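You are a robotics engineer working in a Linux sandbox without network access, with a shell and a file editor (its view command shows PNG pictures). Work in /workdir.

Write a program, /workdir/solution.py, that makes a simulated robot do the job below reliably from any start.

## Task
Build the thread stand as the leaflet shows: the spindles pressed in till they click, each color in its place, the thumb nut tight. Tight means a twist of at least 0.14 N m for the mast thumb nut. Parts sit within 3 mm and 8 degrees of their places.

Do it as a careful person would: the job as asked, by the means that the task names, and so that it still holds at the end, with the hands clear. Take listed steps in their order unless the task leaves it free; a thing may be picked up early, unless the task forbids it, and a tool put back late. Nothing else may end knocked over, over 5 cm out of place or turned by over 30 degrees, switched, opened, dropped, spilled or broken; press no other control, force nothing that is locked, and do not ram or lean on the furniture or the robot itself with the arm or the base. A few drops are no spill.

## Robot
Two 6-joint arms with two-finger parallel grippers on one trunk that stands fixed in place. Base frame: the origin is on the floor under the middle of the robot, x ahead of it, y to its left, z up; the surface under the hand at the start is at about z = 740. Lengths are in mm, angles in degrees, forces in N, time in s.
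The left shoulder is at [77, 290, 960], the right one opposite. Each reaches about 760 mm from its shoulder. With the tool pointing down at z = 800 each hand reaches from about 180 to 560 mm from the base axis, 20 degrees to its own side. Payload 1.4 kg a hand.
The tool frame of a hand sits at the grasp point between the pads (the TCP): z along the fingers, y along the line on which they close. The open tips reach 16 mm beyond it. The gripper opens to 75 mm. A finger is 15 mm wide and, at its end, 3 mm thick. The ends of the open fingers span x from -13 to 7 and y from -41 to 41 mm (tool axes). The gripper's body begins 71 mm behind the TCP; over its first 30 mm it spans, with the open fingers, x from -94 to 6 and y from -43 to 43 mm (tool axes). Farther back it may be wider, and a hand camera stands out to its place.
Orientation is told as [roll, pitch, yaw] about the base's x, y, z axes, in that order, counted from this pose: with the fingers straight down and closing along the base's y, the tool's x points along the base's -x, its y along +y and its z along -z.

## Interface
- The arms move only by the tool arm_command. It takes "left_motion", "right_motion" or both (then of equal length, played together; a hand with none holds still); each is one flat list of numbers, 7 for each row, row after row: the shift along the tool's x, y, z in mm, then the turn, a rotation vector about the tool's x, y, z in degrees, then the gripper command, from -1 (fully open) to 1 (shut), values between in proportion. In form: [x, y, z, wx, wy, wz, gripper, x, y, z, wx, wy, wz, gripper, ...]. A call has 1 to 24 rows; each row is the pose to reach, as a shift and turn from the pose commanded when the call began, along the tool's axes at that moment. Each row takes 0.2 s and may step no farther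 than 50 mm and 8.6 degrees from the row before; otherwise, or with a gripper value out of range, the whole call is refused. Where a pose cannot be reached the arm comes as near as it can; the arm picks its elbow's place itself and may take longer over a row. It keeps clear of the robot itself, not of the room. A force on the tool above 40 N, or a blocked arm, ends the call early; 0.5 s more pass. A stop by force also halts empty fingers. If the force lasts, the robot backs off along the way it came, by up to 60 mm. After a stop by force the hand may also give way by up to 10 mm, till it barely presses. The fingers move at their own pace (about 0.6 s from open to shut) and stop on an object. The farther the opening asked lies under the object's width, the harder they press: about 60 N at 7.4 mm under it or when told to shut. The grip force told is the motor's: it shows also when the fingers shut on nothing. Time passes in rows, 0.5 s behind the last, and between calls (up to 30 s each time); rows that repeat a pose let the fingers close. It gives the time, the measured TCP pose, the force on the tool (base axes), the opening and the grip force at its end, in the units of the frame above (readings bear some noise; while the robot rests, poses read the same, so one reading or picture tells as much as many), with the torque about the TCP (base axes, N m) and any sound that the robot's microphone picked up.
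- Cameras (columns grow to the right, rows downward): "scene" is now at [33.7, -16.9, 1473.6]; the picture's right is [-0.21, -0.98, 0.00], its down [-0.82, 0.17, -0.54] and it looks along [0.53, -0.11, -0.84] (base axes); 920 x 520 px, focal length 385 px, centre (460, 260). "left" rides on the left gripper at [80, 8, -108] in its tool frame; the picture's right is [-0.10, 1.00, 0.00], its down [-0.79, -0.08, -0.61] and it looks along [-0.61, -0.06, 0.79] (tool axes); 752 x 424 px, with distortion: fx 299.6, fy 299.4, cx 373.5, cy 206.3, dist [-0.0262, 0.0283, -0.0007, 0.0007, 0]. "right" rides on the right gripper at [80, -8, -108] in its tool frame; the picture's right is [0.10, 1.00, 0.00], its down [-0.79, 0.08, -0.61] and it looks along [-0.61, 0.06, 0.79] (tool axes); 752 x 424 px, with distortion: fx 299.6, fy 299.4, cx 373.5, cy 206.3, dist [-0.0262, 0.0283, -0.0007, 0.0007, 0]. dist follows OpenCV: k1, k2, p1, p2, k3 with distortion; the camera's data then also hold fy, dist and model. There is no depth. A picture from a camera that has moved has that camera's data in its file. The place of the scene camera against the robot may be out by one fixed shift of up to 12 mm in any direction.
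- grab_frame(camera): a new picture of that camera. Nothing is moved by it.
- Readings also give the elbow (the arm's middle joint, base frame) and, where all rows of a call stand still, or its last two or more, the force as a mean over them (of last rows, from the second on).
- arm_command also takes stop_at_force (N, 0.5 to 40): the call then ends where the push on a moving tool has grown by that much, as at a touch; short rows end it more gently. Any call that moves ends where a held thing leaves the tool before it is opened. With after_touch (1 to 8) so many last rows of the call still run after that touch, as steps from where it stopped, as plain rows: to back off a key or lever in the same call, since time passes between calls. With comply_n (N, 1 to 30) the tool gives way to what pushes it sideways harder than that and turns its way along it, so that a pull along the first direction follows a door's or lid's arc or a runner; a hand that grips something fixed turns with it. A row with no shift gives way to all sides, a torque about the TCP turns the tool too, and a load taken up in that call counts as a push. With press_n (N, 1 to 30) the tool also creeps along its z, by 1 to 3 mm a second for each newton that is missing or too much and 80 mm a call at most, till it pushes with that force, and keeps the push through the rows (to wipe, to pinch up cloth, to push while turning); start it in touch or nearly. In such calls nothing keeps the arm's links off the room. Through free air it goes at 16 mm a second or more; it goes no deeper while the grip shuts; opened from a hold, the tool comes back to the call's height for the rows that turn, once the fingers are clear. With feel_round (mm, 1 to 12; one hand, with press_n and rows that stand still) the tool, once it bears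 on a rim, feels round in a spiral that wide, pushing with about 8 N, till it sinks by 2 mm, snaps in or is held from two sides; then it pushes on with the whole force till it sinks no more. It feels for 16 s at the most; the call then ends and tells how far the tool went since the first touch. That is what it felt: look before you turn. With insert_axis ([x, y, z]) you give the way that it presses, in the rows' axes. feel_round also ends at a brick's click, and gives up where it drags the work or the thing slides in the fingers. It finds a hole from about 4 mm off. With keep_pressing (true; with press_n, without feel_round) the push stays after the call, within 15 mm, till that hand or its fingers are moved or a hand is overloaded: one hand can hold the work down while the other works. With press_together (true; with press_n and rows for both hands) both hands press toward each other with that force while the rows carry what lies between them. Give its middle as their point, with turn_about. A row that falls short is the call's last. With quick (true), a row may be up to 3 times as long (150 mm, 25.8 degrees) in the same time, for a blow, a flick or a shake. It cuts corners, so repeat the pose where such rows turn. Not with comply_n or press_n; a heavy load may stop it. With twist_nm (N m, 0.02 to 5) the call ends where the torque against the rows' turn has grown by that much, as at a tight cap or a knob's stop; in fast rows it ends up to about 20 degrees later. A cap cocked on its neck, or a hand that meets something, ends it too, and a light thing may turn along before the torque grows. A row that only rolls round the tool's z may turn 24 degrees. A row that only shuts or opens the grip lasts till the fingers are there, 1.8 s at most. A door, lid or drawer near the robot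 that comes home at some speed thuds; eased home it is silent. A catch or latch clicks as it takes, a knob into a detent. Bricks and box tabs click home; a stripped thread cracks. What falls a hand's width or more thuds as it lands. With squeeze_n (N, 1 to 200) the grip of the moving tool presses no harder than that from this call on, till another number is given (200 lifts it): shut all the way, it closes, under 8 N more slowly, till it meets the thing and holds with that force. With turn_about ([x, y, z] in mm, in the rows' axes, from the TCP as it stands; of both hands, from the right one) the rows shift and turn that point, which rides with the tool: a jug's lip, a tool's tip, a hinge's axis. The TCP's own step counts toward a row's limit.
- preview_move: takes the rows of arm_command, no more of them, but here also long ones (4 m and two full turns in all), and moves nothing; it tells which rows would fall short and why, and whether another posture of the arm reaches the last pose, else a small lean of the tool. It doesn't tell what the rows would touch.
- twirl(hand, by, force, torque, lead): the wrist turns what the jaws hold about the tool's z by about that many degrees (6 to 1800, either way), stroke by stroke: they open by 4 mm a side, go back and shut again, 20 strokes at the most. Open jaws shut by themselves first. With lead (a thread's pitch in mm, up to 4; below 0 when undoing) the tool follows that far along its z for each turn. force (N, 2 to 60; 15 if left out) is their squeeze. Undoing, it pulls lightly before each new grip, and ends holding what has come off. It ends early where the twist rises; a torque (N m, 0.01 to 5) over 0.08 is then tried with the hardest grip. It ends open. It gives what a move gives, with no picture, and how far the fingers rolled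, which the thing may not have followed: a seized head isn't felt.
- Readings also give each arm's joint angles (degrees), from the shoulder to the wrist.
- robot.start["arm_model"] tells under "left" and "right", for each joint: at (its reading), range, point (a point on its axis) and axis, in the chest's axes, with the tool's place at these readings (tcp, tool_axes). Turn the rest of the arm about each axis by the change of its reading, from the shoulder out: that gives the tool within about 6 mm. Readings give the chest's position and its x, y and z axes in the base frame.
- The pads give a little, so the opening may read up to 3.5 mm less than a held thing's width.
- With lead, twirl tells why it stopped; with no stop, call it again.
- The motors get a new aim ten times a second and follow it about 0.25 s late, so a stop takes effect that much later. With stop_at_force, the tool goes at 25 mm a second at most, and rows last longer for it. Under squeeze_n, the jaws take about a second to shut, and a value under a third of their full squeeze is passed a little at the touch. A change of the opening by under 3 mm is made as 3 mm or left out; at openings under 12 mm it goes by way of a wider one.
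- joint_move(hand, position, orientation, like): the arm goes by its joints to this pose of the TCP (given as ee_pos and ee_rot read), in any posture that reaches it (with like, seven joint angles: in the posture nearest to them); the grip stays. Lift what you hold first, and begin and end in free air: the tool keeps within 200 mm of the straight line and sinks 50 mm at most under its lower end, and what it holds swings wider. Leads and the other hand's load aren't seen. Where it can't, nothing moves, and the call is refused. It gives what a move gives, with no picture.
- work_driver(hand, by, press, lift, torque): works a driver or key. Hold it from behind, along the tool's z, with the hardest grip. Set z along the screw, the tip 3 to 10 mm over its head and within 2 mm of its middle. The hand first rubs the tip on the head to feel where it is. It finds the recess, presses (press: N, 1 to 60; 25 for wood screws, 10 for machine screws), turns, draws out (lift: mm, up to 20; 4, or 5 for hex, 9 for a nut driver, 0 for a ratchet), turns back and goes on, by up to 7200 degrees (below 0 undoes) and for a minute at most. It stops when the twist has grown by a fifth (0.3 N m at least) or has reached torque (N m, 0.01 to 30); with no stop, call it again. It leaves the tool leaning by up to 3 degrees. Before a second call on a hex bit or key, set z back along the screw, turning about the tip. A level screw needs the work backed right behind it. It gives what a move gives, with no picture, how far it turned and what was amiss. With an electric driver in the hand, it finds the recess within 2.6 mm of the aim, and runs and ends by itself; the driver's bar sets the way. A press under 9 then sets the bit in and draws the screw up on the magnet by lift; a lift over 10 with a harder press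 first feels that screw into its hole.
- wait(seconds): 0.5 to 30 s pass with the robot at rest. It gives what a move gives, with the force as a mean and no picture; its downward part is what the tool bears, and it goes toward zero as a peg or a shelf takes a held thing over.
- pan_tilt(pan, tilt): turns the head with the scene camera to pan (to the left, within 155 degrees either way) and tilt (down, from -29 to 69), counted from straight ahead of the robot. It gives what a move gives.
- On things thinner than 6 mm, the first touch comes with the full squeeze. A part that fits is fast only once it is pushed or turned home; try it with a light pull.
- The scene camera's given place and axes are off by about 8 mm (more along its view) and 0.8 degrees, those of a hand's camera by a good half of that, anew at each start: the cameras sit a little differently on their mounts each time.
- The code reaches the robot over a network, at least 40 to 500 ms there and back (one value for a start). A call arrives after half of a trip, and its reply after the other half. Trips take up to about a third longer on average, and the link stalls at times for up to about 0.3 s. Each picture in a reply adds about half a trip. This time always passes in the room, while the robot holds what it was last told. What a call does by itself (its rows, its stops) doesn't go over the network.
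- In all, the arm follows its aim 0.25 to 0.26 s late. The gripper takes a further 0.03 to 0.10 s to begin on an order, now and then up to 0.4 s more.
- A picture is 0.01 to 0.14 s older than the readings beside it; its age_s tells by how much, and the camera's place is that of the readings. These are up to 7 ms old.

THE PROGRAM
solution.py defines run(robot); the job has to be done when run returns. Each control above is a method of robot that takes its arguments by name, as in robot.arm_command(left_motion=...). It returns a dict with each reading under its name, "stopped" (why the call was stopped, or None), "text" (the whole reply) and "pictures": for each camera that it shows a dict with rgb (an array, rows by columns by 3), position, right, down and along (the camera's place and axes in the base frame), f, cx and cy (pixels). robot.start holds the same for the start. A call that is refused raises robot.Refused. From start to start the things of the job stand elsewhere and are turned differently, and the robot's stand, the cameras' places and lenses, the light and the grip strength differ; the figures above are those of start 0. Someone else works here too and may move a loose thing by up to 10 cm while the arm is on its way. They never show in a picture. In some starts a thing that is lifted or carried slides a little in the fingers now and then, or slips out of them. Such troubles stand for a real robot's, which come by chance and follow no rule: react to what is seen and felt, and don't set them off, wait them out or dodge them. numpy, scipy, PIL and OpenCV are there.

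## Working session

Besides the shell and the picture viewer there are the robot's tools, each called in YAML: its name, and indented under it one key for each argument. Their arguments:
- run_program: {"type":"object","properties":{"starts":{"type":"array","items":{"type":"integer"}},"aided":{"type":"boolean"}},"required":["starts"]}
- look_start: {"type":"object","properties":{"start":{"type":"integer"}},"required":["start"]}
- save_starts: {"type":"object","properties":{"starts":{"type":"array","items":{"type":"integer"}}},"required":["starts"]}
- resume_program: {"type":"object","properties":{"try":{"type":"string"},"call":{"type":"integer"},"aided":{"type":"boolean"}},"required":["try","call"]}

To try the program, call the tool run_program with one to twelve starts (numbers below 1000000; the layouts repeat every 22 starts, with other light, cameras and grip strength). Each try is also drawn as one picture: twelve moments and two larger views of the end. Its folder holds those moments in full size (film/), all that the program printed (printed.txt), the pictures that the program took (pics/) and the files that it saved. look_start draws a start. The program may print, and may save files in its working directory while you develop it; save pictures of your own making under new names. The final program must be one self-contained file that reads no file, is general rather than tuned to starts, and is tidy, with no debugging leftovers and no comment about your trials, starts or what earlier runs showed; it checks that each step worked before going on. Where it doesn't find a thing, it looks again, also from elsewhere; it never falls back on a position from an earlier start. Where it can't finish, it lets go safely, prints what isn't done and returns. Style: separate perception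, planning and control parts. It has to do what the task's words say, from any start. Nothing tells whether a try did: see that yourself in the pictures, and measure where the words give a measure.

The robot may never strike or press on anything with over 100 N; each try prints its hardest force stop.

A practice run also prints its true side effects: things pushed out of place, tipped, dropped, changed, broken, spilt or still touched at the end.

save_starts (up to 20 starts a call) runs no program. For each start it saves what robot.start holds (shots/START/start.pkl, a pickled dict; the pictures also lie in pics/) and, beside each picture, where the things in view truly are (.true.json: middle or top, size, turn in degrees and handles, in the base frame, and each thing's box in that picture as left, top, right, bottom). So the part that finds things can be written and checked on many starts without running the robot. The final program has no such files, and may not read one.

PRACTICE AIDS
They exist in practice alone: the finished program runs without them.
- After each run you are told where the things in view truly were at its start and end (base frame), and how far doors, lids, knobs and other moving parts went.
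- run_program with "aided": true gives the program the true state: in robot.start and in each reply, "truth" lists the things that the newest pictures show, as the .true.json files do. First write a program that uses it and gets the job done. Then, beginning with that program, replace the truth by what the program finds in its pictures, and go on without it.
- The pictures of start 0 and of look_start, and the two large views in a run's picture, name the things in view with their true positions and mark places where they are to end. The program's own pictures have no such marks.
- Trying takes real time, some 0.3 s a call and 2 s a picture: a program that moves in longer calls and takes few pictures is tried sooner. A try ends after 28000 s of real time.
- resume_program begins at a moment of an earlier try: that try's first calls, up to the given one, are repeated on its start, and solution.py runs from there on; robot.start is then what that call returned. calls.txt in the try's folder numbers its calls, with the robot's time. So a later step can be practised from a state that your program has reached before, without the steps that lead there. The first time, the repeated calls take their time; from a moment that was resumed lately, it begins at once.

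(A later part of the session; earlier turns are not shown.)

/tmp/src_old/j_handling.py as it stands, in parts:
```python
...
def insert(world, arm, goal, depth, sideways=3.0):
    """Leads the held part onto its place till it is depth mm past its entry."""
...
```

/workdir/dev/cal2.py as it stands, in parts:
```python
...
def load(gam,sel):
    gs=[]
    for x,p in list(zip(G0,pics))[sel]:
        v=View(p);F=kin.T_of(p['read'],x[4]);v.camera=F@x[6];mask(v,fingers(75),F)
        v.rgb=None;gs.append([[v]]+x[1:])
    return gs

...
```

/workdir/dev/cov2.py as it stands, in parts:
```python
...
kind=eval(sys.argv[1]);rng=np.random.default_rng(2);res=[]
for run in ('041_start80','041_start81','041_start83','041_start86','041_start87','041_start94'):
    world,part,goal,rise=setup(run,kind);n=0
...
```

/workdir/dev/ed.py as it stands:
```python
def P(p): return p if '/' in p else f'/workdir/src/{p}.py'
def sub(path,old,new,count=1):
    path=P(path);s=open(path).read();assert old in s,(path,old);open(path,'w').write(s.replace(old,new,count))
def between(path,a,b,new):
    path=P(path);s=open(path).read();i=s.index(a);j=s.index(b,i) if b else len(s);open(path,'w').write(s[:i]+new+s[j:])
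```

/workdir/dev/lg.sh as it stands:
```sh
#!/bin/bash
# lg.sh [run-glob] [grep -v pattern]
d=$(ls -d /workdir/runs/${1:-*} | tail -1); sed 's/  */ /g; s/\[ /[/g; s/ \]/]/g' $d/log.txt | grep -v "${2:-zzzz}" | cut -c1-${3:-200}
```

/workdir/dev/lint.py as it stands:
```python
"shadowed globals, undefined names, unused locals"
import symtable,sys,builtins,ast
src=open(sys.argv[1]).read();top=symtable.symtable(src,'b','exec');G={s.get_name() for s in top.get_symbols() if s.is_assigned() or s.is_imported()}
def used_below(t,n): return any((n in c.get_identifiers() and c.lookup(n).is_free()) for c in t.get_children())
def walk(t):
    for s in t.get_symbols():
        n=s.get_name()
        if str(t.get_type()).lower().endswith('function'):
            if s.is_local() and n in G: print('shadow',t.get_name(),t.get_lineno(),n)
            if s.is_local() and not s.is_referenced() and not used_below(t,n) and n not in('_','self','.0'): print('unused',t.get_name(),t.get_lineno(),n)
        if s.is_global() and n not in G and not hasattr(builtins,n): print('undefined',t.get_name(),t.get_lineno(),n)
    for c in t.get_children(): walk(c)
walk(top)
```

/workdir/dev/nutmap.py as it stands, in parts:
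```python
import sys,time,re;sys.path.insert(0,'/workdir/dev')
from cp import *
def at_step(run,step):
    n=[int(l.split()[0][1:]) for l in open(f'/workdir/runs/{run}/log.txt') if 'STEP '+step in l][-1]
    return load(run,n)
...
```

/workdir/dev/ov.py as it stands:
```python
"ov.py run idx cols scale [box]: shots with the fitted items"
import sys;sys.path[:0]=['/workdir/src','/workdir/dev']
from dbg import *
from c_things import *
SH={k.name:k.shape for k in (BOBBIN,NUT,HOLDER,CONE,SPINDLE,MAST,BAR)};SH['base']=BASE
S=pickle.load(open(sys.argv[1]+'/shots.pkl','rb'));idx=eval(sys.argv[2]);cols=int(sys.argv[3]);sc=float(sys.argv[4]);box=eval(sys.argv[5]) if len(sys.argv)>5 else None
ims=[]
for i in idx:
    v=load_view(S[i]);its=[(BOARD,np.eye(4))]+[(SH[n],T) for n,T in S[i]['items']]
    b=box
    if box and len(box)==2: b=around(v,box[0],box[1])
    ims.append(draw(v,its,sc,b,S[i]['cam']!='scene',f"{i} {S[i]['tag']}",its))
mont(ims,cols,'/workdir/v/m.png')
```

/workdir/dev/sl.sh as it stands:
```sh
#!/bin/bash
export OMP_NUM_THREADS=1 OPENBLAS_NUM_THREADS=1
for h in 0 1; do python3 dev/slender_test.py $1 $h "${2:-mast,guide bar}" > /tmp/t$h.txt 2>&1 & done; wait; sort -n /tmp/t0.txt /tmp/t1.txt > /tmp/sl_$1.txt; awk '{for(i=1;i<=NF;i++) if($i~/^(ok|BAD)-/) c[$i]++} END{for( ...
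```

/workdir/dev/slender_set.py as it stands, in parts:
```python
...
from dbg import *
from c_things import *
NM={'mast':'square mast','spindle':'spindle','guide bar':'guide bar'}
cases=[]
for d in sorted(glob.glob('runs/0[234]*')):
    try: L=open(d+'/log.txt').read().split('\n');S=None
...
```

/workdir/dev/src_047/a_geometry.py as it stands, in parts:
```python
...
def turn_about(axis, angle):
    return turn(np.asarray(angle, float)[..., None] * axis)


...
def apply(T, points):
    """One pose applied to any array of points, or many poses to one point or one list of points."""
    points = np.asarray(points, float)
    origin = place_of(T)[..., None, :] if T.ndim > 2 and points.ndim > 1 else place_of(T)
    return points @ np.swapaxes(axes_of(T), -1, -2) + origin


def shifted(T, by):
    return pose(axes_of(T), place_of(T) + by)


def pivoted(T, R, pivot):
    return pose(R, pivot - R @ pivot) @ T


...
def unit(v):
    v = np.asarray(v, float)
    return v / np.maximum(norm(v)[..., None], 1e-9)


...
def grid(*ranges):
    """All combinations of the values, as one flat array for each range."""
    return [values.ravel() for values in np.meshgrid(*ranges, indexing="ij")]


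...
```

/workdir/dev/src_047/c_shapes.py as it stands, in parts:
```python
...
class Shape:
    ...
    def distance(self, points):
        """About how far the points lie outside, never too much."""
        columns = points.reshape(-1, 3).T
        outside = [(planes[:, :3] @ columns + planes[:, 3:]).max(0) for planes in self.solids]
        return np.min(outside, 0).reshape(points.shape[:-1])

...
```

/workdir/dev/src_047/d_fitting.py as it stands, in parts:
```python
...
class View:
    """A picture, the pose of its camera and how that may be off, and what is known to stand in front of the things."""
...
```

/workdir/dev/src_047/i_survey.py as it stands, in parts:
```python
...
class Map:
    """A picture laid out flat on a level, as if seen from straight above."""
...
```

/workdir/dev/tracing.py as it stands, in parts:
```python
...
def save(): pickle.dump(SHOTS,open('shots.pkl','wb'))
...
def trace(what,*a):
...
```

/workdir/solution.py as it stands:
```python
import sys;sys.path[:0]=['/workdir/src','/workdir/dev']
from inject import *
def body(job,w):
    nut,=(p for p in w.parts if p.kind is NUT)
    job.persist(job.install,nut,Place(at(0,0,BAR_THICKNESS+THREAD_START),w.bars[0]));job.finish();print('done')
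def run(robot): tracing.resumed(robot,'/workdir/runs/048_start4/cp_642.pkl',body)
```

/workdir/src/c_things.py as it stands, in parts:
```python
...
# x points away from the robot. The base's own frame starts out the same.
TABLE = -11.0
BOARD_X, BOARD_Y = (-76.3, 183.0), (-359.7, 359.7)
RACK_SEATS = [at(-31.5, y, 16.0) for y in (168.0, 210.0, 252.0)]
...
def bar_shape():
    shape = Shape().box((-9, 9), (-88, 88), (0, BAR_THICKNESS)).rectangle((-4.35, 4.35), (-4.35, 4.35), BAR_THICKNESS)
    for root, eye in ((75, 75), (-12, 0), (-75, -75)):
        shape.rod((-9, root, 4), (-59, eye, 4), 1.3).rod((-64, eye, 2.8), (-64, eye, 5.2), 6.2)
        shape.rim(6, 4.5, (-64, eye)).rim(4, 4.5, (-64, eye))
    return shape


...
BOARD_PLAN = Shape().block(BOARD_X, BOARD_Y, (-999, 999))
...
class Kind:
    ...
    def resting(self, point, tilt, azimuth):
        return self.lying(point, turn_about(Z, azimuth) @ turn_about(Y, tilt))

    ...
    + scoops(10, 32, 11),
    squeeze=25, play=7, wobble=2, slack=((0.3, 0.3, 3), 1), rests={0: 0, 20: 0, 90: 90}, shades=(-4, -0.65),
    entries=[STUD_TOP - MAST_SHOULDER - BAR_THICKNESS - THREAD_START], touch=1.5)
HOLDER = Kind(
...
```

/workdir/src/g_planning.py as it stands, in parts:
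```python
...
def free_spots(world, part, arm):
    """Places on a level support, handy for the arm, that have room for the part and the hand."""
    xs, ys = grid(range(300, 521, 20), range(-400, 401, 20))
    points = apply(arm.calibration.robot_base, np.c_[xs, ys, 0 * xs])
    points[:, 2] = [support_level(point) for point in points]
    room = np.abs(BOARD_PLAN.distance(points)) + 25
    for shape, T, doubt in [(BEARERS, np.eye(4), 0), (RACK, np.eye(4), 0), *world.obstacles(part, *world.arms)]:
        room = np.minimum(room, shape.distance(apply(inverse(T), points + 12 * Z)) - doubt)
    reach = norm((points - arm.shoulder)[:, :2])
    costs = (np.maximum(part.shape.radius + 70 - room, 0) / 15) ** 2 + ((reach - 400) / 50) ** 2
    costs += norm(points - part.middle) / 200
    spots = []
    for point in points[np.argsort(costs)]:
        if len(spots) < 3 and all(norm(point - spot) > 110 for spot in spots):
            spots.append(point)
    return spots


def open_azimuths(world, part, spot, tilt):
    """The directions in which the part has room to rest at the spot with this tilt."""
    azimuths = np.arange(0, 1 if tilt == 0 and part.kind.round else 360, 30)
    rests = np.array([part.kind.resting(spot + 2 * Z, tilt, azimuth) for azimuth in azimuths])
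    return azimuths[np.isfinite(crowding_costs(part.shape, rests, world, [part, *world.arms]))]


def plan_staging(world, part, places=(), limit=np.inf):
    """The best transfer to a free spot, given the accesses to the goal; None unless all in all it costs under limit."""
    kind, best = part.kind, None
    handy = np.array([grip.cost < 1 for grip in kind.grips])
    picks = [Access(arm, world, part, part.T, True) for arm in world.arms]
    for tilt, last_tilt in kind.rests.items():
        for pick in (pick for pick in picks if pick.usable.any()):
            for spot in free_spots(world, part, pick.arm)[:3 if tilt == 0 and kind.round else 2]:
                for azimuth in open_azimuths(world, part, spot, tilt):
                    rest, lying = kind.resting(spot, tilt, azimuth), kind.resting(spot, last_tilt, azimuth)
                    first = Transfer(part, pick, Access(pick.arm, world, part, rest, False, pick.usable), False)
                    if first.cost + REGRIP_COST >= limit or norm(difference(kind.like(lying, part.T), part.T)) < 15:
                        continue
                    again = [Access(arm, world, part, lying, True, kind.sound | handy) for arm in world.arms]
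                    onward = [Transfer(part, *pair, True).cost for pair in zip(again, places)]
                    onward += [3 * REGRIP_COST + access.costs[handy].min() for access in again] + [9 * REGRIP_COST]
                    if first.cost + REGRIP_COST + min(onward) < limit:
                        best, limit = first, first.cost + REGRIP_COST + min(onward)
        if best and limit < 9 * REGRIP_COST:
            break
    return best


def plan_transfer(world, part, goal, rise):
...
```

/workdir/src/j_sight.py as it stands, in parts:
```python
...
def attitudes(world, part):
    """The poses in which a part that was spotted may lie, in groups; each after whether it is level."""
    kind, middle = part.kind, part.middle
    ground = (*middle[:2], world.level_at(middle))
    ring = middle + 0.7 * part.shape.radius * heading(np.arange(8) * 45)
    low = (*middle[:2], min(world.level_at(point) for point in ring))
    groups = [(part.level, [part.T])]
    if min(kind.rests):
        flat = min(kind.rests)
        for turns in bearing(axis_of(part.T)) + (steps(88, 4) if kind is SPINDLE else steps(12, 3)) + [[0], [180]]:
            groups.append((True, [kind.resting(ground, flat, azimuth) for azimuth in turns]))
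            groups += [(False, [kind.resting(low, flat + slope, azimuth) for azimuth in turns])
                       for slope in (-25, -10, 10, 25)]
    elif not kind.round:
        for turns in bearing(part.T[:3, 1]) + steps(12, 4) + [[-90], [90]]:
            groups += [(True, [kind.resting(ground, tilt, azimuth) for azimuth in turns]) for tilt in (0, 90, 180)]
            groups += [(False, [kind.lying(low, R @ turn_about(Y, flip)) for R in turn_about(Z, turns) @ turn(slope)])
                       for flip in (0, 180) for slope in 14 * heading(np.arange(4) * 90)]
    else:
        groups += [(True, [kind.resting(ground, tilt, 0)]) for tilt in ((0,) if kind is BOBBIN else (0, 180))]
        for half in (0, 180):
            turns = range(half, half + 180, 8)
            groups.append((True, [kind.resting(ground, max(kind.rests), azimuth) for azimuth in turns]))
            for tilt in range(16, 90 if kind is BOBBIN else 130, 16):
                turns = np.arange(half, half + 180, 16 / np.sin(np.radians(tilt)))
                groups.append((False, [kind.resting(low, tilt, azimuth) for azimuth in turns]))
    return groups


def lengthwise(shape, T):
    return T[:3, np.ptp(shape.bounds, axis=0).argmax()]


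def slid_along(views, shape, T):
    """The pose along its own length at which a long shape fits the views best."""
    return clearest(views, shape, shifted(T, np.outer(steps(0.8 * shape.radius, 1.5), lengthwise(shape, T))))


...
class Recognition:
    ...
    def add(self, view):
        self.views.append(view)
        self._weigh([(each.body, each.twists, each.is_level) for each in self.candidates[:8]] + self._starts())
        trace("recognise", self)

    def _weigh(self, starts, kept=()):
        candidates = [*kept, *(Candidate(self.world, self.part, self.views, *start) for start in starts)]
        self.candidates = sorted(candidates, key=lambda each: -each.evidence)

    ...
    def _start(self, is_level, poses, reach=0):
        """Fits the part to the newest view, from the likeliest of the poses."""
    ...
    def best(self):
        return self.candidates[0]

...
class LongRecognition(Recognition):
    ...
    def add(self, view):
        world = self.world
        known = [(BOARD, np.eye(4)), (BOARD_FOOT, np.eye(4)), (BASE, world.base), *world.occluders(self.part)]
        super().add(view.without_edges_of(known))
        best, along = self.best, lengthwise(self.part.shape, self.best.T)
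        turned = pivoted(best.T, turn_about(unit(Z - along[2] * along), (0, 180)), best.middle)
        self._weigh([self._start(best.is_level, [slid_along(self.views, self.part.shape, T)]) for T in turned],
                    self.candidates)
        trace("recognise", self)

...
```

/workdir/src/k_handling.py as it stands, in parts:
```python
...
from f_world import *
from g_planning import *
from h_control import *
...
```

```bash
cd /workdir && dev/lg.sh "052_start4" "anchor\|conclude\|lookout\| look \| base 0" 170 | grep "PLAN\|MISHAP\|DRAG\|closed\|lifted\|set_down\|SURE\|moved" | cut -c1-170 | head -70
```

```text
#649 recognise thumb nut [0] sup [0.67] lvl True lead 0.24 ev 66 SURE [117. 8. 8.] err[0.2 0.3 0.5] tilt 180.0/180
#649 PLAN thumb nut [117. 8. 8.] None
#652 moved? guide bar
#652 moved? thumb nut
#656 recognise guide bar [1, 2] sup [0.67 0.61] lvl False lead 1.00 ev 224 SURE [8. 1. 204.] err[-0.2 0.7 0.4] tilt 0.5/0
#656 recognise guide bar [1, 2] sup [0.67 0.61] lvl False lead 1.00 ev 224 SURE [8. 1. 204.] err[-0.2 0.7 0.4] tilt 0.5/0
#658 recognise thumb nut [3] sup [0.69] lvl True lead 0.21 ev 69 SURE [117. 8. 8.] err[0.4 0.2 0.5] tilt 180.0/180
#658 PLAN guide bar [8. 1. 204.] left final=False cost 2.8 az-21 tilt56 lean-10 hold az-20 tilt56 lean-10 to [-209. 502. -2.]
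#673 closed guide bar w 3.1 g 50.3 off [-0.2 -1. 1.3 -0. 0. -0.2]
#674 lifted guide bar 30.0 23.0 0
#685 set_down guide bar err[-1.4 -1.3 4.9] tilt 90.9/90
#688 moved? guide bar
#694 recognise guide bar [7, 8, 9] sup [0.59 0.7 0.62] lvl True lead 0.05 ev 315 SURE [-206. 501. 29.] err[0.1 0.7 -0.3] tilt 89.9/90
#694 recognise guide bar [7, 8, 9] sup [0.59 0.7 0.62] lvl True lead 0.05 ev 315 SURE [-206. 501. 29.] err[0.1 0.7 -0.3] tilt 89.9/90
#694 PLAN thumb nut [117. 8. 8.] None
#694 DRAG thumb nut [117. 8. 8.] right az54 tilt45 lean30 [24. -82. -0.]
#709 moved? thumb nut
#715 recognise thumb nut [11, 12] sup [0.6 0.65] lvl True lead 0.23 ev 143 SURE [138. -68. 7.] err[0.1 -0.1 0.3] tilt 180.0/180
#715 PLAN thumb nut [138. -68. 7.] None
#715 DRAG thumb nut [138. -68. 7.] right az15 tilt33 lean15 [-85. -99. -0.]
#732 moved? thumb nut
#737 recognise thumb nut [14, 15] sup [0.59 0.64] lvl True lead 0.20 ev 181 SURE [52. -164. 7.] err[-0.4 0.4 0.5] tilt 179.9/180
#737 PLAN thumb nut [52. -164. 7.] None
#739 PLAN yellow cone [-13. -207. 31.] right final=False cost 0.0 az-10 tilt35 lean-0 hold az0 tilt35 lean0 to [-42. -219. 0.]
#749 closed yellow cone w 37.2 g 22.4 off [-0. 0.2 0.1 0.1 0. 0.]
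#750 lifted yellow cone 30.0 25.0 0
#758 set_down yellow cone err[0.4 0.7 0.1] tilt 1.0/0
#760 moved? yellow cone
#762 recognise yellow cone [19] sup [0.7] lvl True lead 0.74 ev 145 SURE [-38. -221. 31.] err[1.2 -0.1 0.] tilt 1.0/0
#762 PLAN thumb nut [52. -164. 7.] right final=False cost 5.7 az-10 tilt55 lean0 hold az0 tilt125 lean0 to [-197. 176. 3.]
#772 closed thumb nut w 27.0 g 21.8 off [0.8 -0.9 0.1 -0. 0.1 0.3]
#773 lifted thumb nut 30.0 26.0 0
#784 set_down thumb nut err[3.3 9.1 4.] tilt 89.7/90
#788 moved? thumb nut
#790 recognise thumb nut [23] sup [0.68] lvl True lead 0.34 ev 70 SURE [-207. 173. 7.] err[0. 3.4 3.9] tilt 89.7/90
#790 PLAN guide bar [-206. 501. 29.] left final=False cost 2.5 az136 tilt47 lean13 hold az-13 tilt135 lean0 to [-205. 376. -2.]
#801 closed guide bar w 0.0 g 39.4 off [1. 0.5 -0.2 0. -0.2 0.1]
#803 MISHAP the fingers missed the guide bar @ take < fetch < install
#812 recognise guide bar [26, 27, 28] sup [0.58 0.64 0.61] lvl True lead 0.06 ev 251 SURE [-209. 496. 29.] err[0.2 0.3 -0.3] tilt 89.9/90
#812 recognise guide bar [26, 27, 28] sup [0.58 0.64 0.61] lvl True lead 0.06 ev 251 SURE [-209. 496. 29.] err[0.2 0.3 -0.3] tilt 89.9/90
#812 PLAN guide bar [-209. 496. 29.] left final=False cost 5.5 az136 tilt47 lean13 hold az-13 tilt135 lean0 to [-205. 376. -2.]
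#822 closed guide bar w 0.0 g 39.3 off [-0.4 0.4 -0.6 -0. -0.1 -0.]
#824 MISHAP the fingers missed the guide bar @ take < fetch < install
#899 recognise guide bar [53, 54, 55, 56, 57] sup [0.54 0.62 0.68 0.6 0.67] lvl True lead 0.06 ev 414 SURE [-213. 490. 29.] err[-0.5 -0. -0.3] tilt 90.1/90
#899 recognise guide bar [53, 54, 55, 56, 57] sup [0.54 0.62 0.68 0.6 0.67] lvl True lead 0.06 ev 414 SURE [-213. 490. 29.] err[-0.5 -0. -0.3] tilt 90.1/90
#899 PLAN guide bar [-213. 490. 29.] left final=False cost 7.4 az131 tilt38 lean14 hold az-14 tilt126 lean0 to [-203. 383. -2.]
#909 closed guide bar w 0.0 g 39.5 off [0.1 0.4 -0. 0.1 0.4 -0.2]
#911 MISHAP the fingers missed the guide bar @ take < fetch < install
#929 recognise guide bar [60, 61, 62, 63, 64] sup [0.42 0.37 0.23 0.61 0.47] lvl True lead 0.16 ev 304 SURE [-196. 499. -7.] err[51.4 -32.6 0.1] tilt 0.0/0
#929 recognise guide bar [60, 61, 62, 63, 64] sup [0.42 0.37 0.23 0.61 0.47] lvl True lead 0.16 ev 304 SURE [-196. 499. -7.] err[51.4 -32.6 0.1] tilt 0.0/0
#929 PLAN guide bar [-196. 499. -7.] left final=False cost 5.5 az50 tilt0 lean0 hold az0 tilt0 lean0 to [-220. 406. -11.]
#939 closed guide bar w 0.0 g 39.2 off [0.6 -0.1 -0.3 -0. 0.2 -0.]
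#941 MISHAP the fingers missed the guide bar @ take < fetch < install
#968 recognise guide bar [72, 73, 74, 75] sup [0.62 0.44 0.24 0.61] lvl True lead 0.12 ev 271 SURE [-196. 499. -7.] err[51.3 -33. -0.2] tilt 0.3/0
#968 recognise guide bar [72, 73, 74, 75] sup [0.63 0.44 0.24 0.62] lvl True lead 0.13 ev 273 SURE [-196. 499. -7.] err[51.3 -33. -0.2] tilt 0.4/0
#968 PLAN guide bar [-196. 499. -7.] left final=False cost 5.9 az134 tilt20 lean-0 hold az-14 tilt20 lean0 to [-220. 406. -11.]
#976 closed guide bar w 0.0 g 39.9 off [-0.9 0.7 0.1 0.3 0.2 -0.1]
#978 MISHAP the fingers missed the guide bar @ take < fetch < install
#992 recognise guide bar [78, 79, 80, 81, 82] sup [0.43 0.38 0.26 0.65 0.48] lvl True lead 0.14 ev 326 SURE [-196. 499. -7.] err[51.5 -32.7 -0.2] tilt 0.0/0
#992 recognise guide bar [78, 79, 80, 81, 82] sup [0.43 0.38 0.26 0.65 0.48] lvl True lead 0.14 ev 326 SURE [-196. 499. -7.] err[51.5 -32.7 -0.2] tilt 0.0/0
#992 PLAN guide bar [-196. 499. -7.] left final=False cost 6.0 az-149 tilt0 lean-0 hold az0 tilt0 lean0 to [-220. 406. -11.]
#1000 closed guide bar w 0.0 g 39.3 off [0.1 -0.1 0.7 -0. 0.1 -0.2]
#1002 MISHAP the fingers missed the guide bar @ take < fetch < install
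#1025 recognise guide bar [90, 91] sup [0.61 0.48] lvl True lead 0.13 ev 178 SURE [-196. 499. -7.] err[51.7 -33.2 -0.2] tilt 0.1/0
#1025 recognise guide bar [90, 91] sup [0.61 0.48] lvl True lead 0.13 ev 179 SURE [-196. 499. -7.] err[51.7 -33.2 -0.3] tilt 0.2/0
#1025 PLAN guide bar [-196. 499. -7.] left final=False cost 6.3 az161 tilt0 lean-0 hold az0 tilt0 lean0 to [-220. 406. -11.]
#1037 closed guide bar w 0.0 g 39.6 off [-0.4 -0.3 0. 0.3 0.2 0.2]
#1039 MISHAP the fingers missed the guide bar @ take < fetch < install
```

```bash
cd /workdir && python3 dev/ov.py runs/052_start4 "[7,8,90,91]" 2 1.0
```

```text
(no output)
```

View /workdir/v/m.png

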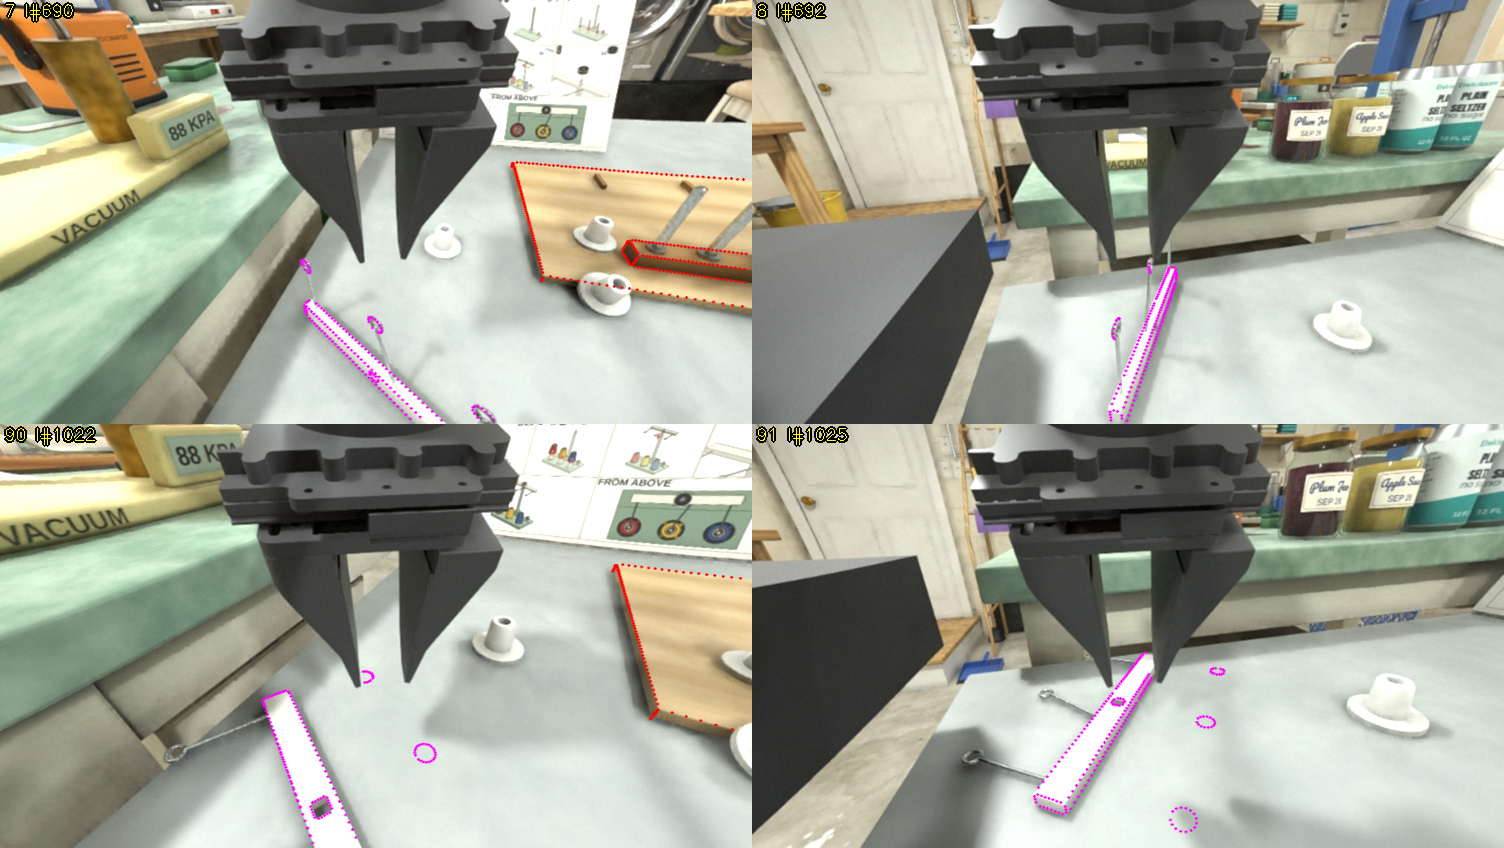

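```bash
cd /workdir && sed -n 1,92p src/c_shapes.py; grep -n "ZONE" src/i_survey.py | head -2; cat > /tmp/t4.py <<'E'
import sys,glob,json,cv2;sys.path.insert(0,'/workdir/dev')
from nutmap import *
from PIL import Image
out=[]
for run in ('041_start80','041_start83','041_start86','047_start4'):
    job,w=at_step(run,'ready');f=sorted(glob.glob(f'/workdir/runs/{run}/pics/*scene.png'))[1]
    d=json.load(open(f[:-4]+'.json'));d['rgb']=np.array(Image.open(f).convert('RGB'));v=View(d);v.camera=w.head.camera
    m=Map(v,(-400,600),(-750,750),TABLE);im=np.uint8(m.rgb[::-1,::-1]).copy()
    for y in range(-700,701,100): cv2.putText(im,str(y//100),((750-y)//2-5,495),0,.4,(255,0,0));im[::6,(750-y)//2]=(255,0,0)
    for x in range(-300,501,100): cv2.putText(im,str(x//100),(2,(600-x)//2),0,.4,(255,0,0));im[(600-x)//2,::6]=(255,0,0)
    out.append(im)
Image.fromarray(np.vstack([np.hstack(out[:2]),np.hstack(out[2:])])).save('/workdir/v/m.png')
E
python3 /tmp/t4.py
```

```text
from functools import cached_property, lru_cache
import numpy as np
from scipy.spatial import ConvexHull
from a_geometry import *

# ======================================================================== shapes


class Shape:
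    """A rigid thing: the edges that show in pictures and the convex solids that fill it."""

    def __init__(self):
        self.lines, self.rims, self.flanks, self.solids, self.corners = [], [], [], [], []

    def hull(self, points):
        points = np.asarray(points, float)
        planes = ConvexHull(points).equations
        self.solids.append(planes[np.unique(planes.round(3), axis=0, return_index=True)[1]])
        self.corners.append(points)
        return self

    def block(self, xs, ys, zs, frame=np.eye(4)):
        return self.hull(apply(frame, np.transpose(grid(xs, ys, zs))))

    def rod(self, a, b, radius):
        frame = pose(swing(Z, np.subtract(b, a)), a)
        return self.hull(apply(frame, [radius * heading(angle) + z * Z for z in (0, norm(np.subtract(b, a)))
                                       for angle in range(0, 360, 45)]))

    def outline(self, points, closed=True):
        points = np.asarray(points, float)
        self.lines += list(zip(points, np.roll(points, -1, 0)))[:None if closed else -1]
        return self

    def rectangle(self, xs, ys, z):
        return self.outline([(xs[i], ys[j], z) for i, j in ((0, 0), (0, 1), (1, 1), (1, 0))])

    def box(self, xs, ys, zs, foot=True):
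        for z in zs[0 if foot else 1:]:
            self.rectangle(xs, ys, z)
        for x, y in zip(*grid(xs, ys)):
            self.outline([(x, y, z) for z in zs], closed=False)
        return self.block(xs, ys, zs)

    def rim(self, radius, z, centre=(0, 0)):
        self.rims.append((np.array([*centre, z], float), radius))
        return self

    def frustum(self, low, high, centre=(0, 0), rims=(True, True)):
        """A round solid about z between two (radius, z) sections."""
        for section, shows in zip((low, high), rims):
            if shows:
                self.rim(*section, centre)
        self.flanks.append((np.array([*centre, 0.0]), low, high))
        return self.hull([r * heading(a) + (*centre, z) for r, z in (low, high) for a in range(0, 360, 24)])

    def edges(self, eye, spacing):
        """Points on the edges and on the outline as seen from eye, and their directions."""
        lines = list(self.lines)
        for centre, (r0, z0), (r1, z1) in self.flanks:
            sight = eye - centre
            reach = (r0 + (r1 - r0) * (sight[2] - z0) / (z1 - z0)) / max(norm(sight[:2]), 1e-6)
            if abs(reach) < 1:
                for out in heading(bearing(sight) + np.degrees(np.arccos(reach)) * np.array([-1, 1])):
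                    lines.append((centre + r0 * out + z0 * Z, centre + r1 * out + z1 * Z))
        points, directions = [np.zeros((0, 3))], [np.zeros((0, 3))]
        for a, b in lines:
            length = norm(b - a)
            count = int(np.clip(length / spacing, 1, 24 + length / 8))
            points.append(a + np.outer((np.arange(count) + 1) / (count + 1), b - a))
            directions.append(np.tile((b - a) / length, (count, 1)))
        for centre, radius in self.rims:
            angles = np.linspace(0, 360, int(np.clip(6.3 * radius / spacing, 10, 60)), endpoint=False)
            points.append(centre + radius * heading(angles))
            directions.append(heading(angles + 90))
        return np.concatenate(points), np.concatenate(directions)

    def hides(self, eye, points, margin=-0.5):
        """Which of the points lie behind a solid, grown by margin, as seen from eye."""
        hidden = np.zeros(len(points), bool)
        if not self.solids or not (norm(np.cross(unit(points - eye), self.middle - eye)) < self.radius + 1).any():
            return hidden
        for planes in self.solids:
            outside = planes[:, :3] @ eye + planes[:, 3] - margin
            rate = (points - eye) @ planes[:, :3].T
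            reach = -outside / np.where(np.abs(rate) < 1e-9, 1e-9, rate)
            inward = np.where(rate < 0, reach, 0).max(1)
            hidden |= inward < np.where(rate >= 0, reach, 1).min(1).clip(max=1)
        return hidden

    @cached_property
    def samples(self):
14:ZONE = (-290, 310), (-580, 550)  # the table round the board
130:        super().__init__(view, *ZONE)
```

View /workdir/v/m.png

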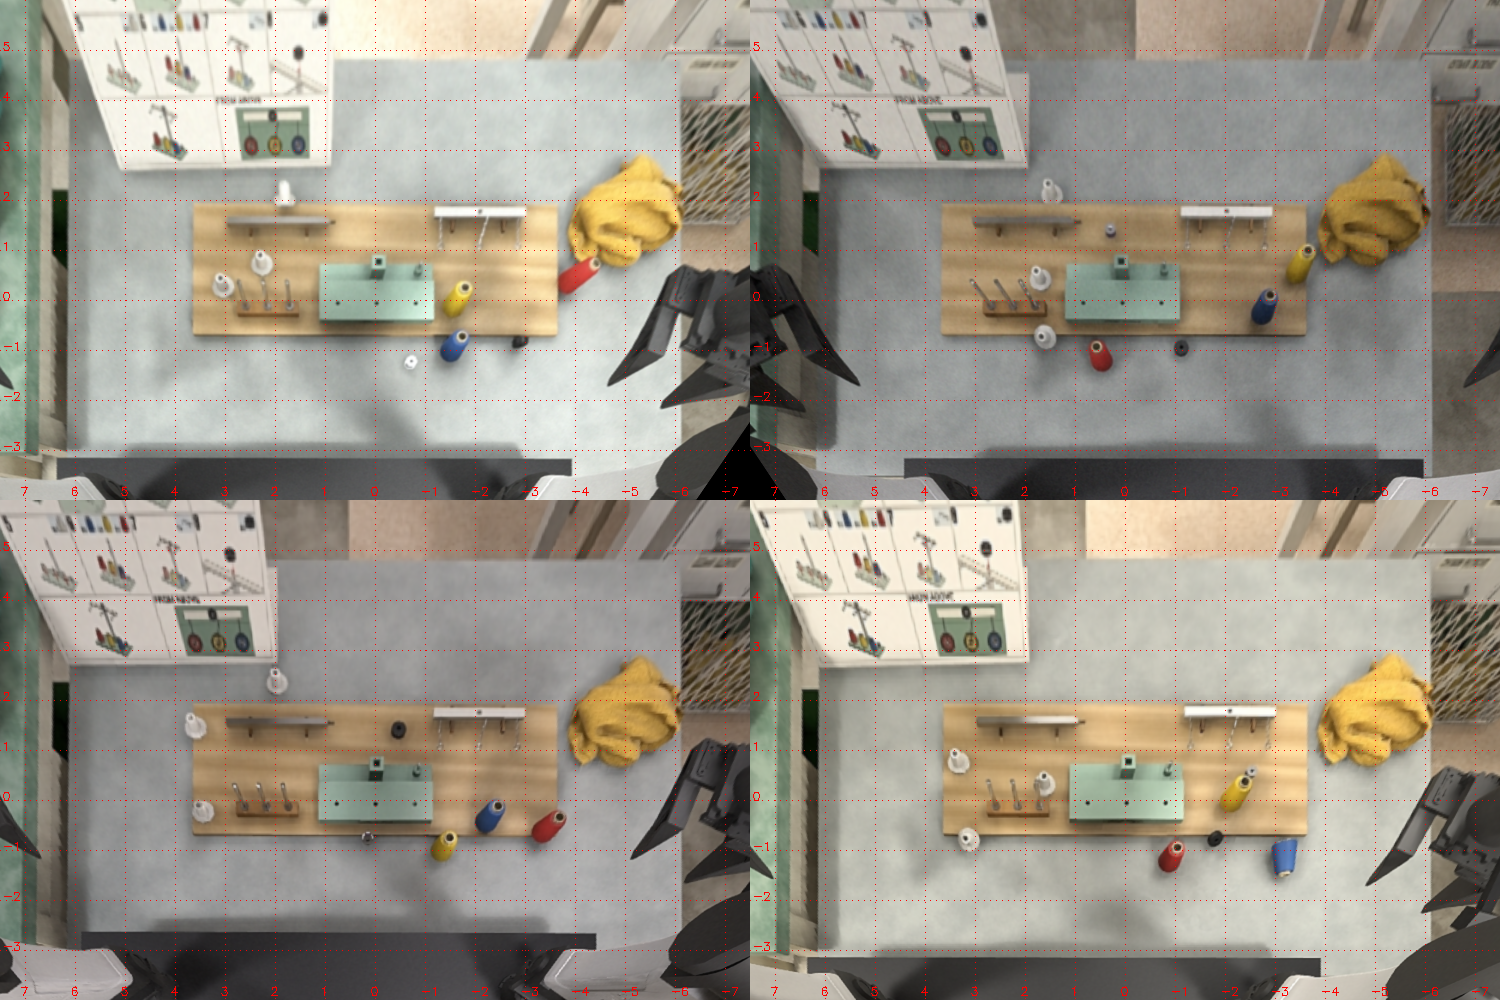

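```bash
cd /workdir && cat > /tmp/e5.py <<'E'
import sys;sys.path.insert(0,'/workdir/dev')
from ed import *
sub('c_shapes','self.lines, self.rims, self.flanks, self.solids, self.corners = [], [], [], [], []','self.lines, self.rims, self.flanks, self.wires, self.solids, self.corners = [], [], [], [], [], []')
sub('c_shapes','''    def outline(self''','''    def wire(self, a, b, radius):
        self.wires.append((np.array([a, b], float), radius))
        return self.rod(a, b, radius)

    def outline(self''')
sub('c_shapes','''        points, directions = [np.zeros((0, 3))], [np.zeros((0, 3))]
''','''        for ends, radius in self.wires:
            lines += [ends + side * radius * unit(np.cross(*(ends - eye))) for side in (-1, 1)]
        points, directions = [np.zeros((0, 3))], [np.zeros((0, 3))]
''')
sub('c_things','''    for root, eye in ((75, 75), (-12, 0), (-75, -75)):
        shape.rod((-9, root, 4), (-59, eye, 4), 1.3).rod((-64, eye, 2.8), (-64, eye, 5.2), 6.2)
        shape.rim(6, 4.5, (-64, eye)).rim(4, 4.5, (-64, eye))
    return shape
''','''    for y in (75, 0, -75):
        shape.rod((-64, y, 2.8), (-64, y, 5.2), 6.2).rim(6, 4.5, (-64, y)).rim(4, 4.5, (-64, y))
    for y in (75, -75):
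        shape.rod((-9, y, 4), (-59, y, 4), 1.3)
    return shape.wire((-9, -12, 4), (-59, 0, 4), 1.3)  # its slant tells which face of the bar is up
''')
sub('c_things','''TABLE = -11.0
''','''TABLE, TABLE_WIDTH = -11.0, 1220.0
''')
sub('c_things','rests={0: 0, 20: 0, 90: 90}, shades=(-4, -0.65),\n    entries','rests={0: 0, 20: 0, 90: 90, 180: 180},\n    shades=(-4, -0.65), entries')
sub('g_planning','room = np.abs(BOARD_PLAN.distance(points)) + 25','room = np.minimum(np.abs(BOARD_PLAN.distance(points)) + 25, TABLE_WIDTH / 2 - np.abs(points[:, 1]) - 60)')
sub('g_planning','1 if tilt == 0 and part.kind.round else 360','1 if tilt % 180 == 0 and part.kind.round else 360')
sub('g_planning','''        if best and limit < 9 * REGRIP_COST:
            break
''','''        if best and limit < 9 * REGRIP_COST:
            break
        if best:
            limit -= 3 * REGRIP_COST  # the later tilts are less steady
''')
sub('j_sight','kind.resting(ground, max(kind.rests), azimuth)','kind.resting(ground, on_side, azimuth)')
sub('j_sight','''        for half in (0, 180):
            turns = range''','''        on_side = max(tilt % 180 for tilt in kind.rests)
        for half in (0, 180):
            turns = range''')
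between('j_sight','''        best, along = self.best, lengthwise(self.part.shape, self.best.T)''','''        trace("recognise", self)

    def _starts(self):
        shape = self.part.shape''','''        guesses = [slid_along(self.views, self.part.shape, T) for T in turned_over(self.part.kind, self.best.T)]
        self._weigh([self._start(self.best.is_level, [T]) for T in guesses], self.candidates)
''')
sub('j_sight','''def slid_along(''','''def turned_over(kind, T):
    """The poses in which a long part has its body in the same place: end for end, and on each of its faces."""
    along, samples = lengthwise(kind.shape, T), kind.shape.samples
    ends, faces = grid((0, 180), range(0, 360 // len(kind.turns), 90))
    turns = turn_about(unit(Z - along[2] * along), ends) @ turn_about(along, faces)
    poses = pivoted(T, turns, apply(T, kind.shape.middle * Z))
    return shifted(poses, np.outer(apply(T, samples)[:, 2].min() - apply(poses, samples)[..., 2].min(1), Z))


def slid_along(''')
E
python3 /tmp/e5.py; sed -i "s/runs\/0\[234\]\*/runs\/0[2345]*/" dev/slender_set.py; export OMP_NUM_THREADS=1 OPENBLAS_NUM_THREADS=1; python3 dev/slender_set.py | grep "guide bar" | cut -c1-110 | tail -40; time dev/sl.sh t "guide bar"; cut -c1-150 /tmp/sl_t.txt
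```

```text
040_start10 guide bar [37] [ 120. -194.   12.] 0 True [-1. -0.  0.]
040_start13 guide bar [18, 19] [ 124. -218.    8.] 10 True [ 0. -0. -0.]
040_start13 guide bar [39, 40] [  86. -103.   14.] 8 True [ 0. -0.  0.]
040_start8 guide bar [85, 86] [ 92. -93.  14.] 6 True [ 0.  0. -0.]
040_start8 guide bar [91, 92] [-143.  -36.    6.] 10 True [-0.  0.  1.]
047_start13 guide bar [45, 46] [  85. -102.   17.] 13 True [-1.  0.  0.]
047_start13 guide bar [50, 51] [ -20. -132.   18.] 11 True [ 0. -0. -0.]
047_start19 guide bar [20, 21, 22, 23] [ 208. -254.    3.] 15 True [-115.  224.    1.]
047_start4 guide bar [52, 53] [  65. -166.   13.] 13 True [0. 0. 0.]
047_start4 guide bar [59, 60, 61] [-35. -82.  22.] 0 True [ 1.  1. -0.]
047_start4 guide bar [65, 66] [-202.   39.   -7.] 0 True [-0. -0.  0.]
047_start4 guide bar [70, 71] [-203.   42.   -7.] 0 True [ 0. -0. -1.]
048_start4 guide bar [26, 27] [  8.   0. 204.] 0 True [-0.  1.  0.]
052_start4 guide bar [1, 2] [  8.   0. 204.] 0 True [-0.  1.  0.]
052_start4 guide bar [7, 8, 9] [-206.  500.   29.] 90 True [ 0.  1. -0.]
052_start4 guide bar [26, 27, 28] [-209.  496.   29.] 90 True [ 0.  0. -0.]
052_start4 guide bar [31, 32, 33, 34, 35] [-213.  490.   28.] 90 False [-0.  0. -0.]
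052_start4 guide bar [53, 54, 55, 56, 57] [-212.  490.   29.] 90 True [-0. -0. -0.]
052_start4 guide bar [60, 61, 62, 63, 64] [-247.  532.   -7.] 0 True [ 51. -33.   0.]
052_start4 guide bar [67, 68, 69, 70, 71] [-247.  532.   -7.] 0 False [ 51. -33.  -0.]
052_start4 guide bar [72, 73, 74, 75] [-247.  532.   -7.] 0 True [ 51. -33.  -0.]
052_start4 guide bar [78, 79, 80, 81, 82] [-248.  532.   -7.] 0 True [ 52. -33.  -0.]
052_start4 guide bar [85, 86, 87, 88, 89] [-247.  532.   -7.] 0 False [ 51. -33.   0.]
052_start4 guide bar [90, 91] [-248.  532.   -7.] 0 True [ 52. -33.  -0.]
[{'name': 'square mast', 'centre': [543.0, -120.0, 866.0], 'size': [12.0, 12.0, 211.0], 'yaw': 0.0, 'tilt': 0,
ok-SURE 14
BAD-hopeless 2
ok-open 1
30 040_start10 guid [37] ok-open [0.7] n lead 0.26 ev 147 [-1. -0. -0.] 7s
49 040_start13 guid [18, 19] ok-SURE [0.58 0.54] n lead 0.28 ev 193 [-1. -2. -1.] 28s
51 040_start13 guid [39, 40] ok-SURE [0.66 0.6 ] n lead 0.25 ev 265 [ 0. -0.  0.] 16s
76 040_start8 guid [85, 86] ok-SURE [0.72 0.75] n lead 0.29 ev 335 [-0.  0. -1.] 15s
77 040_start8 guid [91, 92] ok-SURE [0.69 0.72] n lead 0.31 ev 308 [0. 0. 0.] 15s
198 047_start13 guid [45, 46] ok-SURE [0.64 0.59] n lead 0.21 ev 239 [-1.  1.  0.] 13s
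199 047_start13 guid [50, 51] ok-SURE [0.59 0.68] n lead 0.26 ev 262 [ 1. -1. -1.] 14s
259 047_start4 guid [52, 53] ok-SURE [0.66 0.67] n lead 0.28 ev 318 [-0. -0.  0.] 15s
260 047_start4 guid [59, 60, 61] ok-SURE [0.65 0.56] L lead 0.24 ev 183 [ 1.  0. -1.] 13s
261 047_start4 guid [65, 66] ok-SURE [0.62 0.62] L lead 0.33 ev 297 [-0. -1.  0.] 16s
262 047_start4 guid [70, 71] ok-SURE [0.59 0.63] L lead 0.32 ev 260 [-0. -1.  0.] 15s
266 048_start4 guid [26, 27] BAD-hopeless [0.37] L lead 0.14 ev 7 [  28.  -27. -146.] 5s
267 052_start4 guid [1, 2] BAD-hopeless [0.09] L lead 0.00 ev 0 [  20.    9. -182.] 6s
268 052_start4 guid [7, 8, 9] ok-SURE [0.61 0.64] L lead 0.21 ev 243 [-1. -0. -1.] 13s
269 052_start4 guid [26, 27, 28] ok-SURE [0.59 0.6 ] L lead 0.23 ev 156 [-2. -0. -0.] 14s
270 052_start4 guid [31, 32, 33, 34, 35] ok-SURE [0.59 0.53] L lead 0.26 ev 153 [-1.  0.  0.] 14s
281 052_start4 guid [53, 54, 55, 56, 57] ok-SURE [0.59 0.57] L lead 0.15 ev 222 [-0. -0. -1.] 16s
real	2m1.302s
user	3m38.854s
sys	0m14.503s
```

```bash
cd /workdir && ls runs | tail -5 && python3 dev/build.py && wc -l solution.py && python3 dev/lint.py solution.py | head -30; awk 'length>120{print FILENAME": "FNR": "length}' solution.py; head -60 solution.py
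```

```text
048_start4
049_start4
050_start4
051_start4
052_start4
unused: []
3399 lines; longest 122
3399 solution.py
shadow nudged 81 twist
shadow moved 86 twist
shadow tool_pose 153 tilt
shadow solve 188 lean
unused rod 237 radius
unused rectangle 251 xs
unused rectangle 251 ys
unused rectangle 251 z
unused box 254 x
shadow box 254 y
unused box 254 y
unused edges 273 ends
unused distance 332 columns
shadow gaps 338 y
unused gripper_shape 375 side
shadow gripper_shape 375 y
shadow bar_shape 421 y
shadow __init__ 457 depth
shadow __init__ 457 tilt
shadow __init__ 457 lean
shadow __init__ 457 cant
shadow __init__ 457 twist
shadow __init__ 457 cost
shadow scoops 470 height
unused scoops 470 height
unused scoops 470 span
shadow scoops 470 depth
unused scoops 470 depth
shadow scoops 470 tilt
shadow scoops 470 lean
solution.py: 798: 122
"""Builds the thread stand as its leaflet shows.

The file goes from geometry and models through perception and planning to control; the job itself comes last.
"""

import copy
from contextlib import suppress
from functools import cached_property, lru_cache
from itertools import permutations, product

import cv2
import numpy as np
from scipy.linalg import block_diag
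from scipy.sparse.csgraph import dijkstra
from scipy.spatial import ConvexHull
from scipy.spatial.transform import Rotation

# ======================================================================== geometry
# Poses are 4x4 matrices, or arrays of them. Lengths are in mm, angles in degrees.

X, Y, Z = np.eye(3)
DOWN = np.diag([-1.0, 1.0, -1.0])


def turn(vector):
    vector = np.radians(vector)
    return Rotation.from_rotvec(vector.reshape(-1, 3)).as_matrix().reshape(*vector.shape, 3)


def turn_about(axis, angle):
    return turn(np.asarray(angle, float)[..., None] * axis)


def turn_of(R):
    return np.degrees(Rotation.from_matrix(R.reshape(-1, 3, 3)).as_rotvec()).reshape(R.shape[:-1])


def pose(R=np.eye(3), p=(0, 0, 0)):
    p = np.asarray(p, float)
    T = np.zeros((*np.broadcast_shapes(R.shape[:-2], p.shape[:-1]), 4, 4))
    T[..., :3, :3], T[..., :3, 3], T[..., 3, 3] = R, p, 1
    return T


def at(*p):
    return pose(p=p)


def axes_of(T):
    return T[..., :3, :3]


def place_of(T):
    return T[..., :3, 3]


def axis_of(T):
    return T[..., :3, 2]
```

```bash
cd /workdir && cat dev/solution_dev.py; cat dev/sm.sh; wc -l src/*.py
```

```text
import sys;sys.path[:0]=['/workdir/src','/workdir/dev']
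import n_job,tracing,traceback
def run(robot):
    try: n_job.run(tracing.Spy(robot))
    except Exception: tracing.log(traceback.format_exc());print(traceback.format_exc())
    finally: tracing.log('END',tracing.STATE['clock']);tracing.save()
#!/bin/bash
# sm.sh NNN : summary of a batch
for d in /workdir/runs/$1_start*; do
echo "== $(basename $d): $(tail -1 $d/log.txt | cut -c1-40) | steps $(grep -c STEP $d/log.txt) taps $(grep -c ' bear' $d/log.txt) rubs $(grep -c ' rub ' $d/log.txt) staged $(grep -c set_down $d/log.txt) | $(cat $d/printed.txt | tail -3 | cut -c1-200)"
grep "MISHAP\|moved?\|thud\|crack\|Error" $d/log.txt | sed 's/  */ /g; s/; the commanded pose is now the measured one//' | cut -c1-${2:-150} | head -${3:-8}
done
   141 src/a_geometry.py
    61 src/b_kinematics.py
   138 src/c_shapes.py
   286 src/c_things.py
   308 src/d_fitting.py
   115 src/e_calibration.py
   111 src/f_world.py
   494 src/g_planning.py
   232 src/h_control.py
   263 src/i_survey.py
   436 src/j_sight.py
   198 src/k_handling.py
   181 src/l_finding.py
   290 src/m_fitting_in.py
   231 src/n_job.py
  3485 total
```

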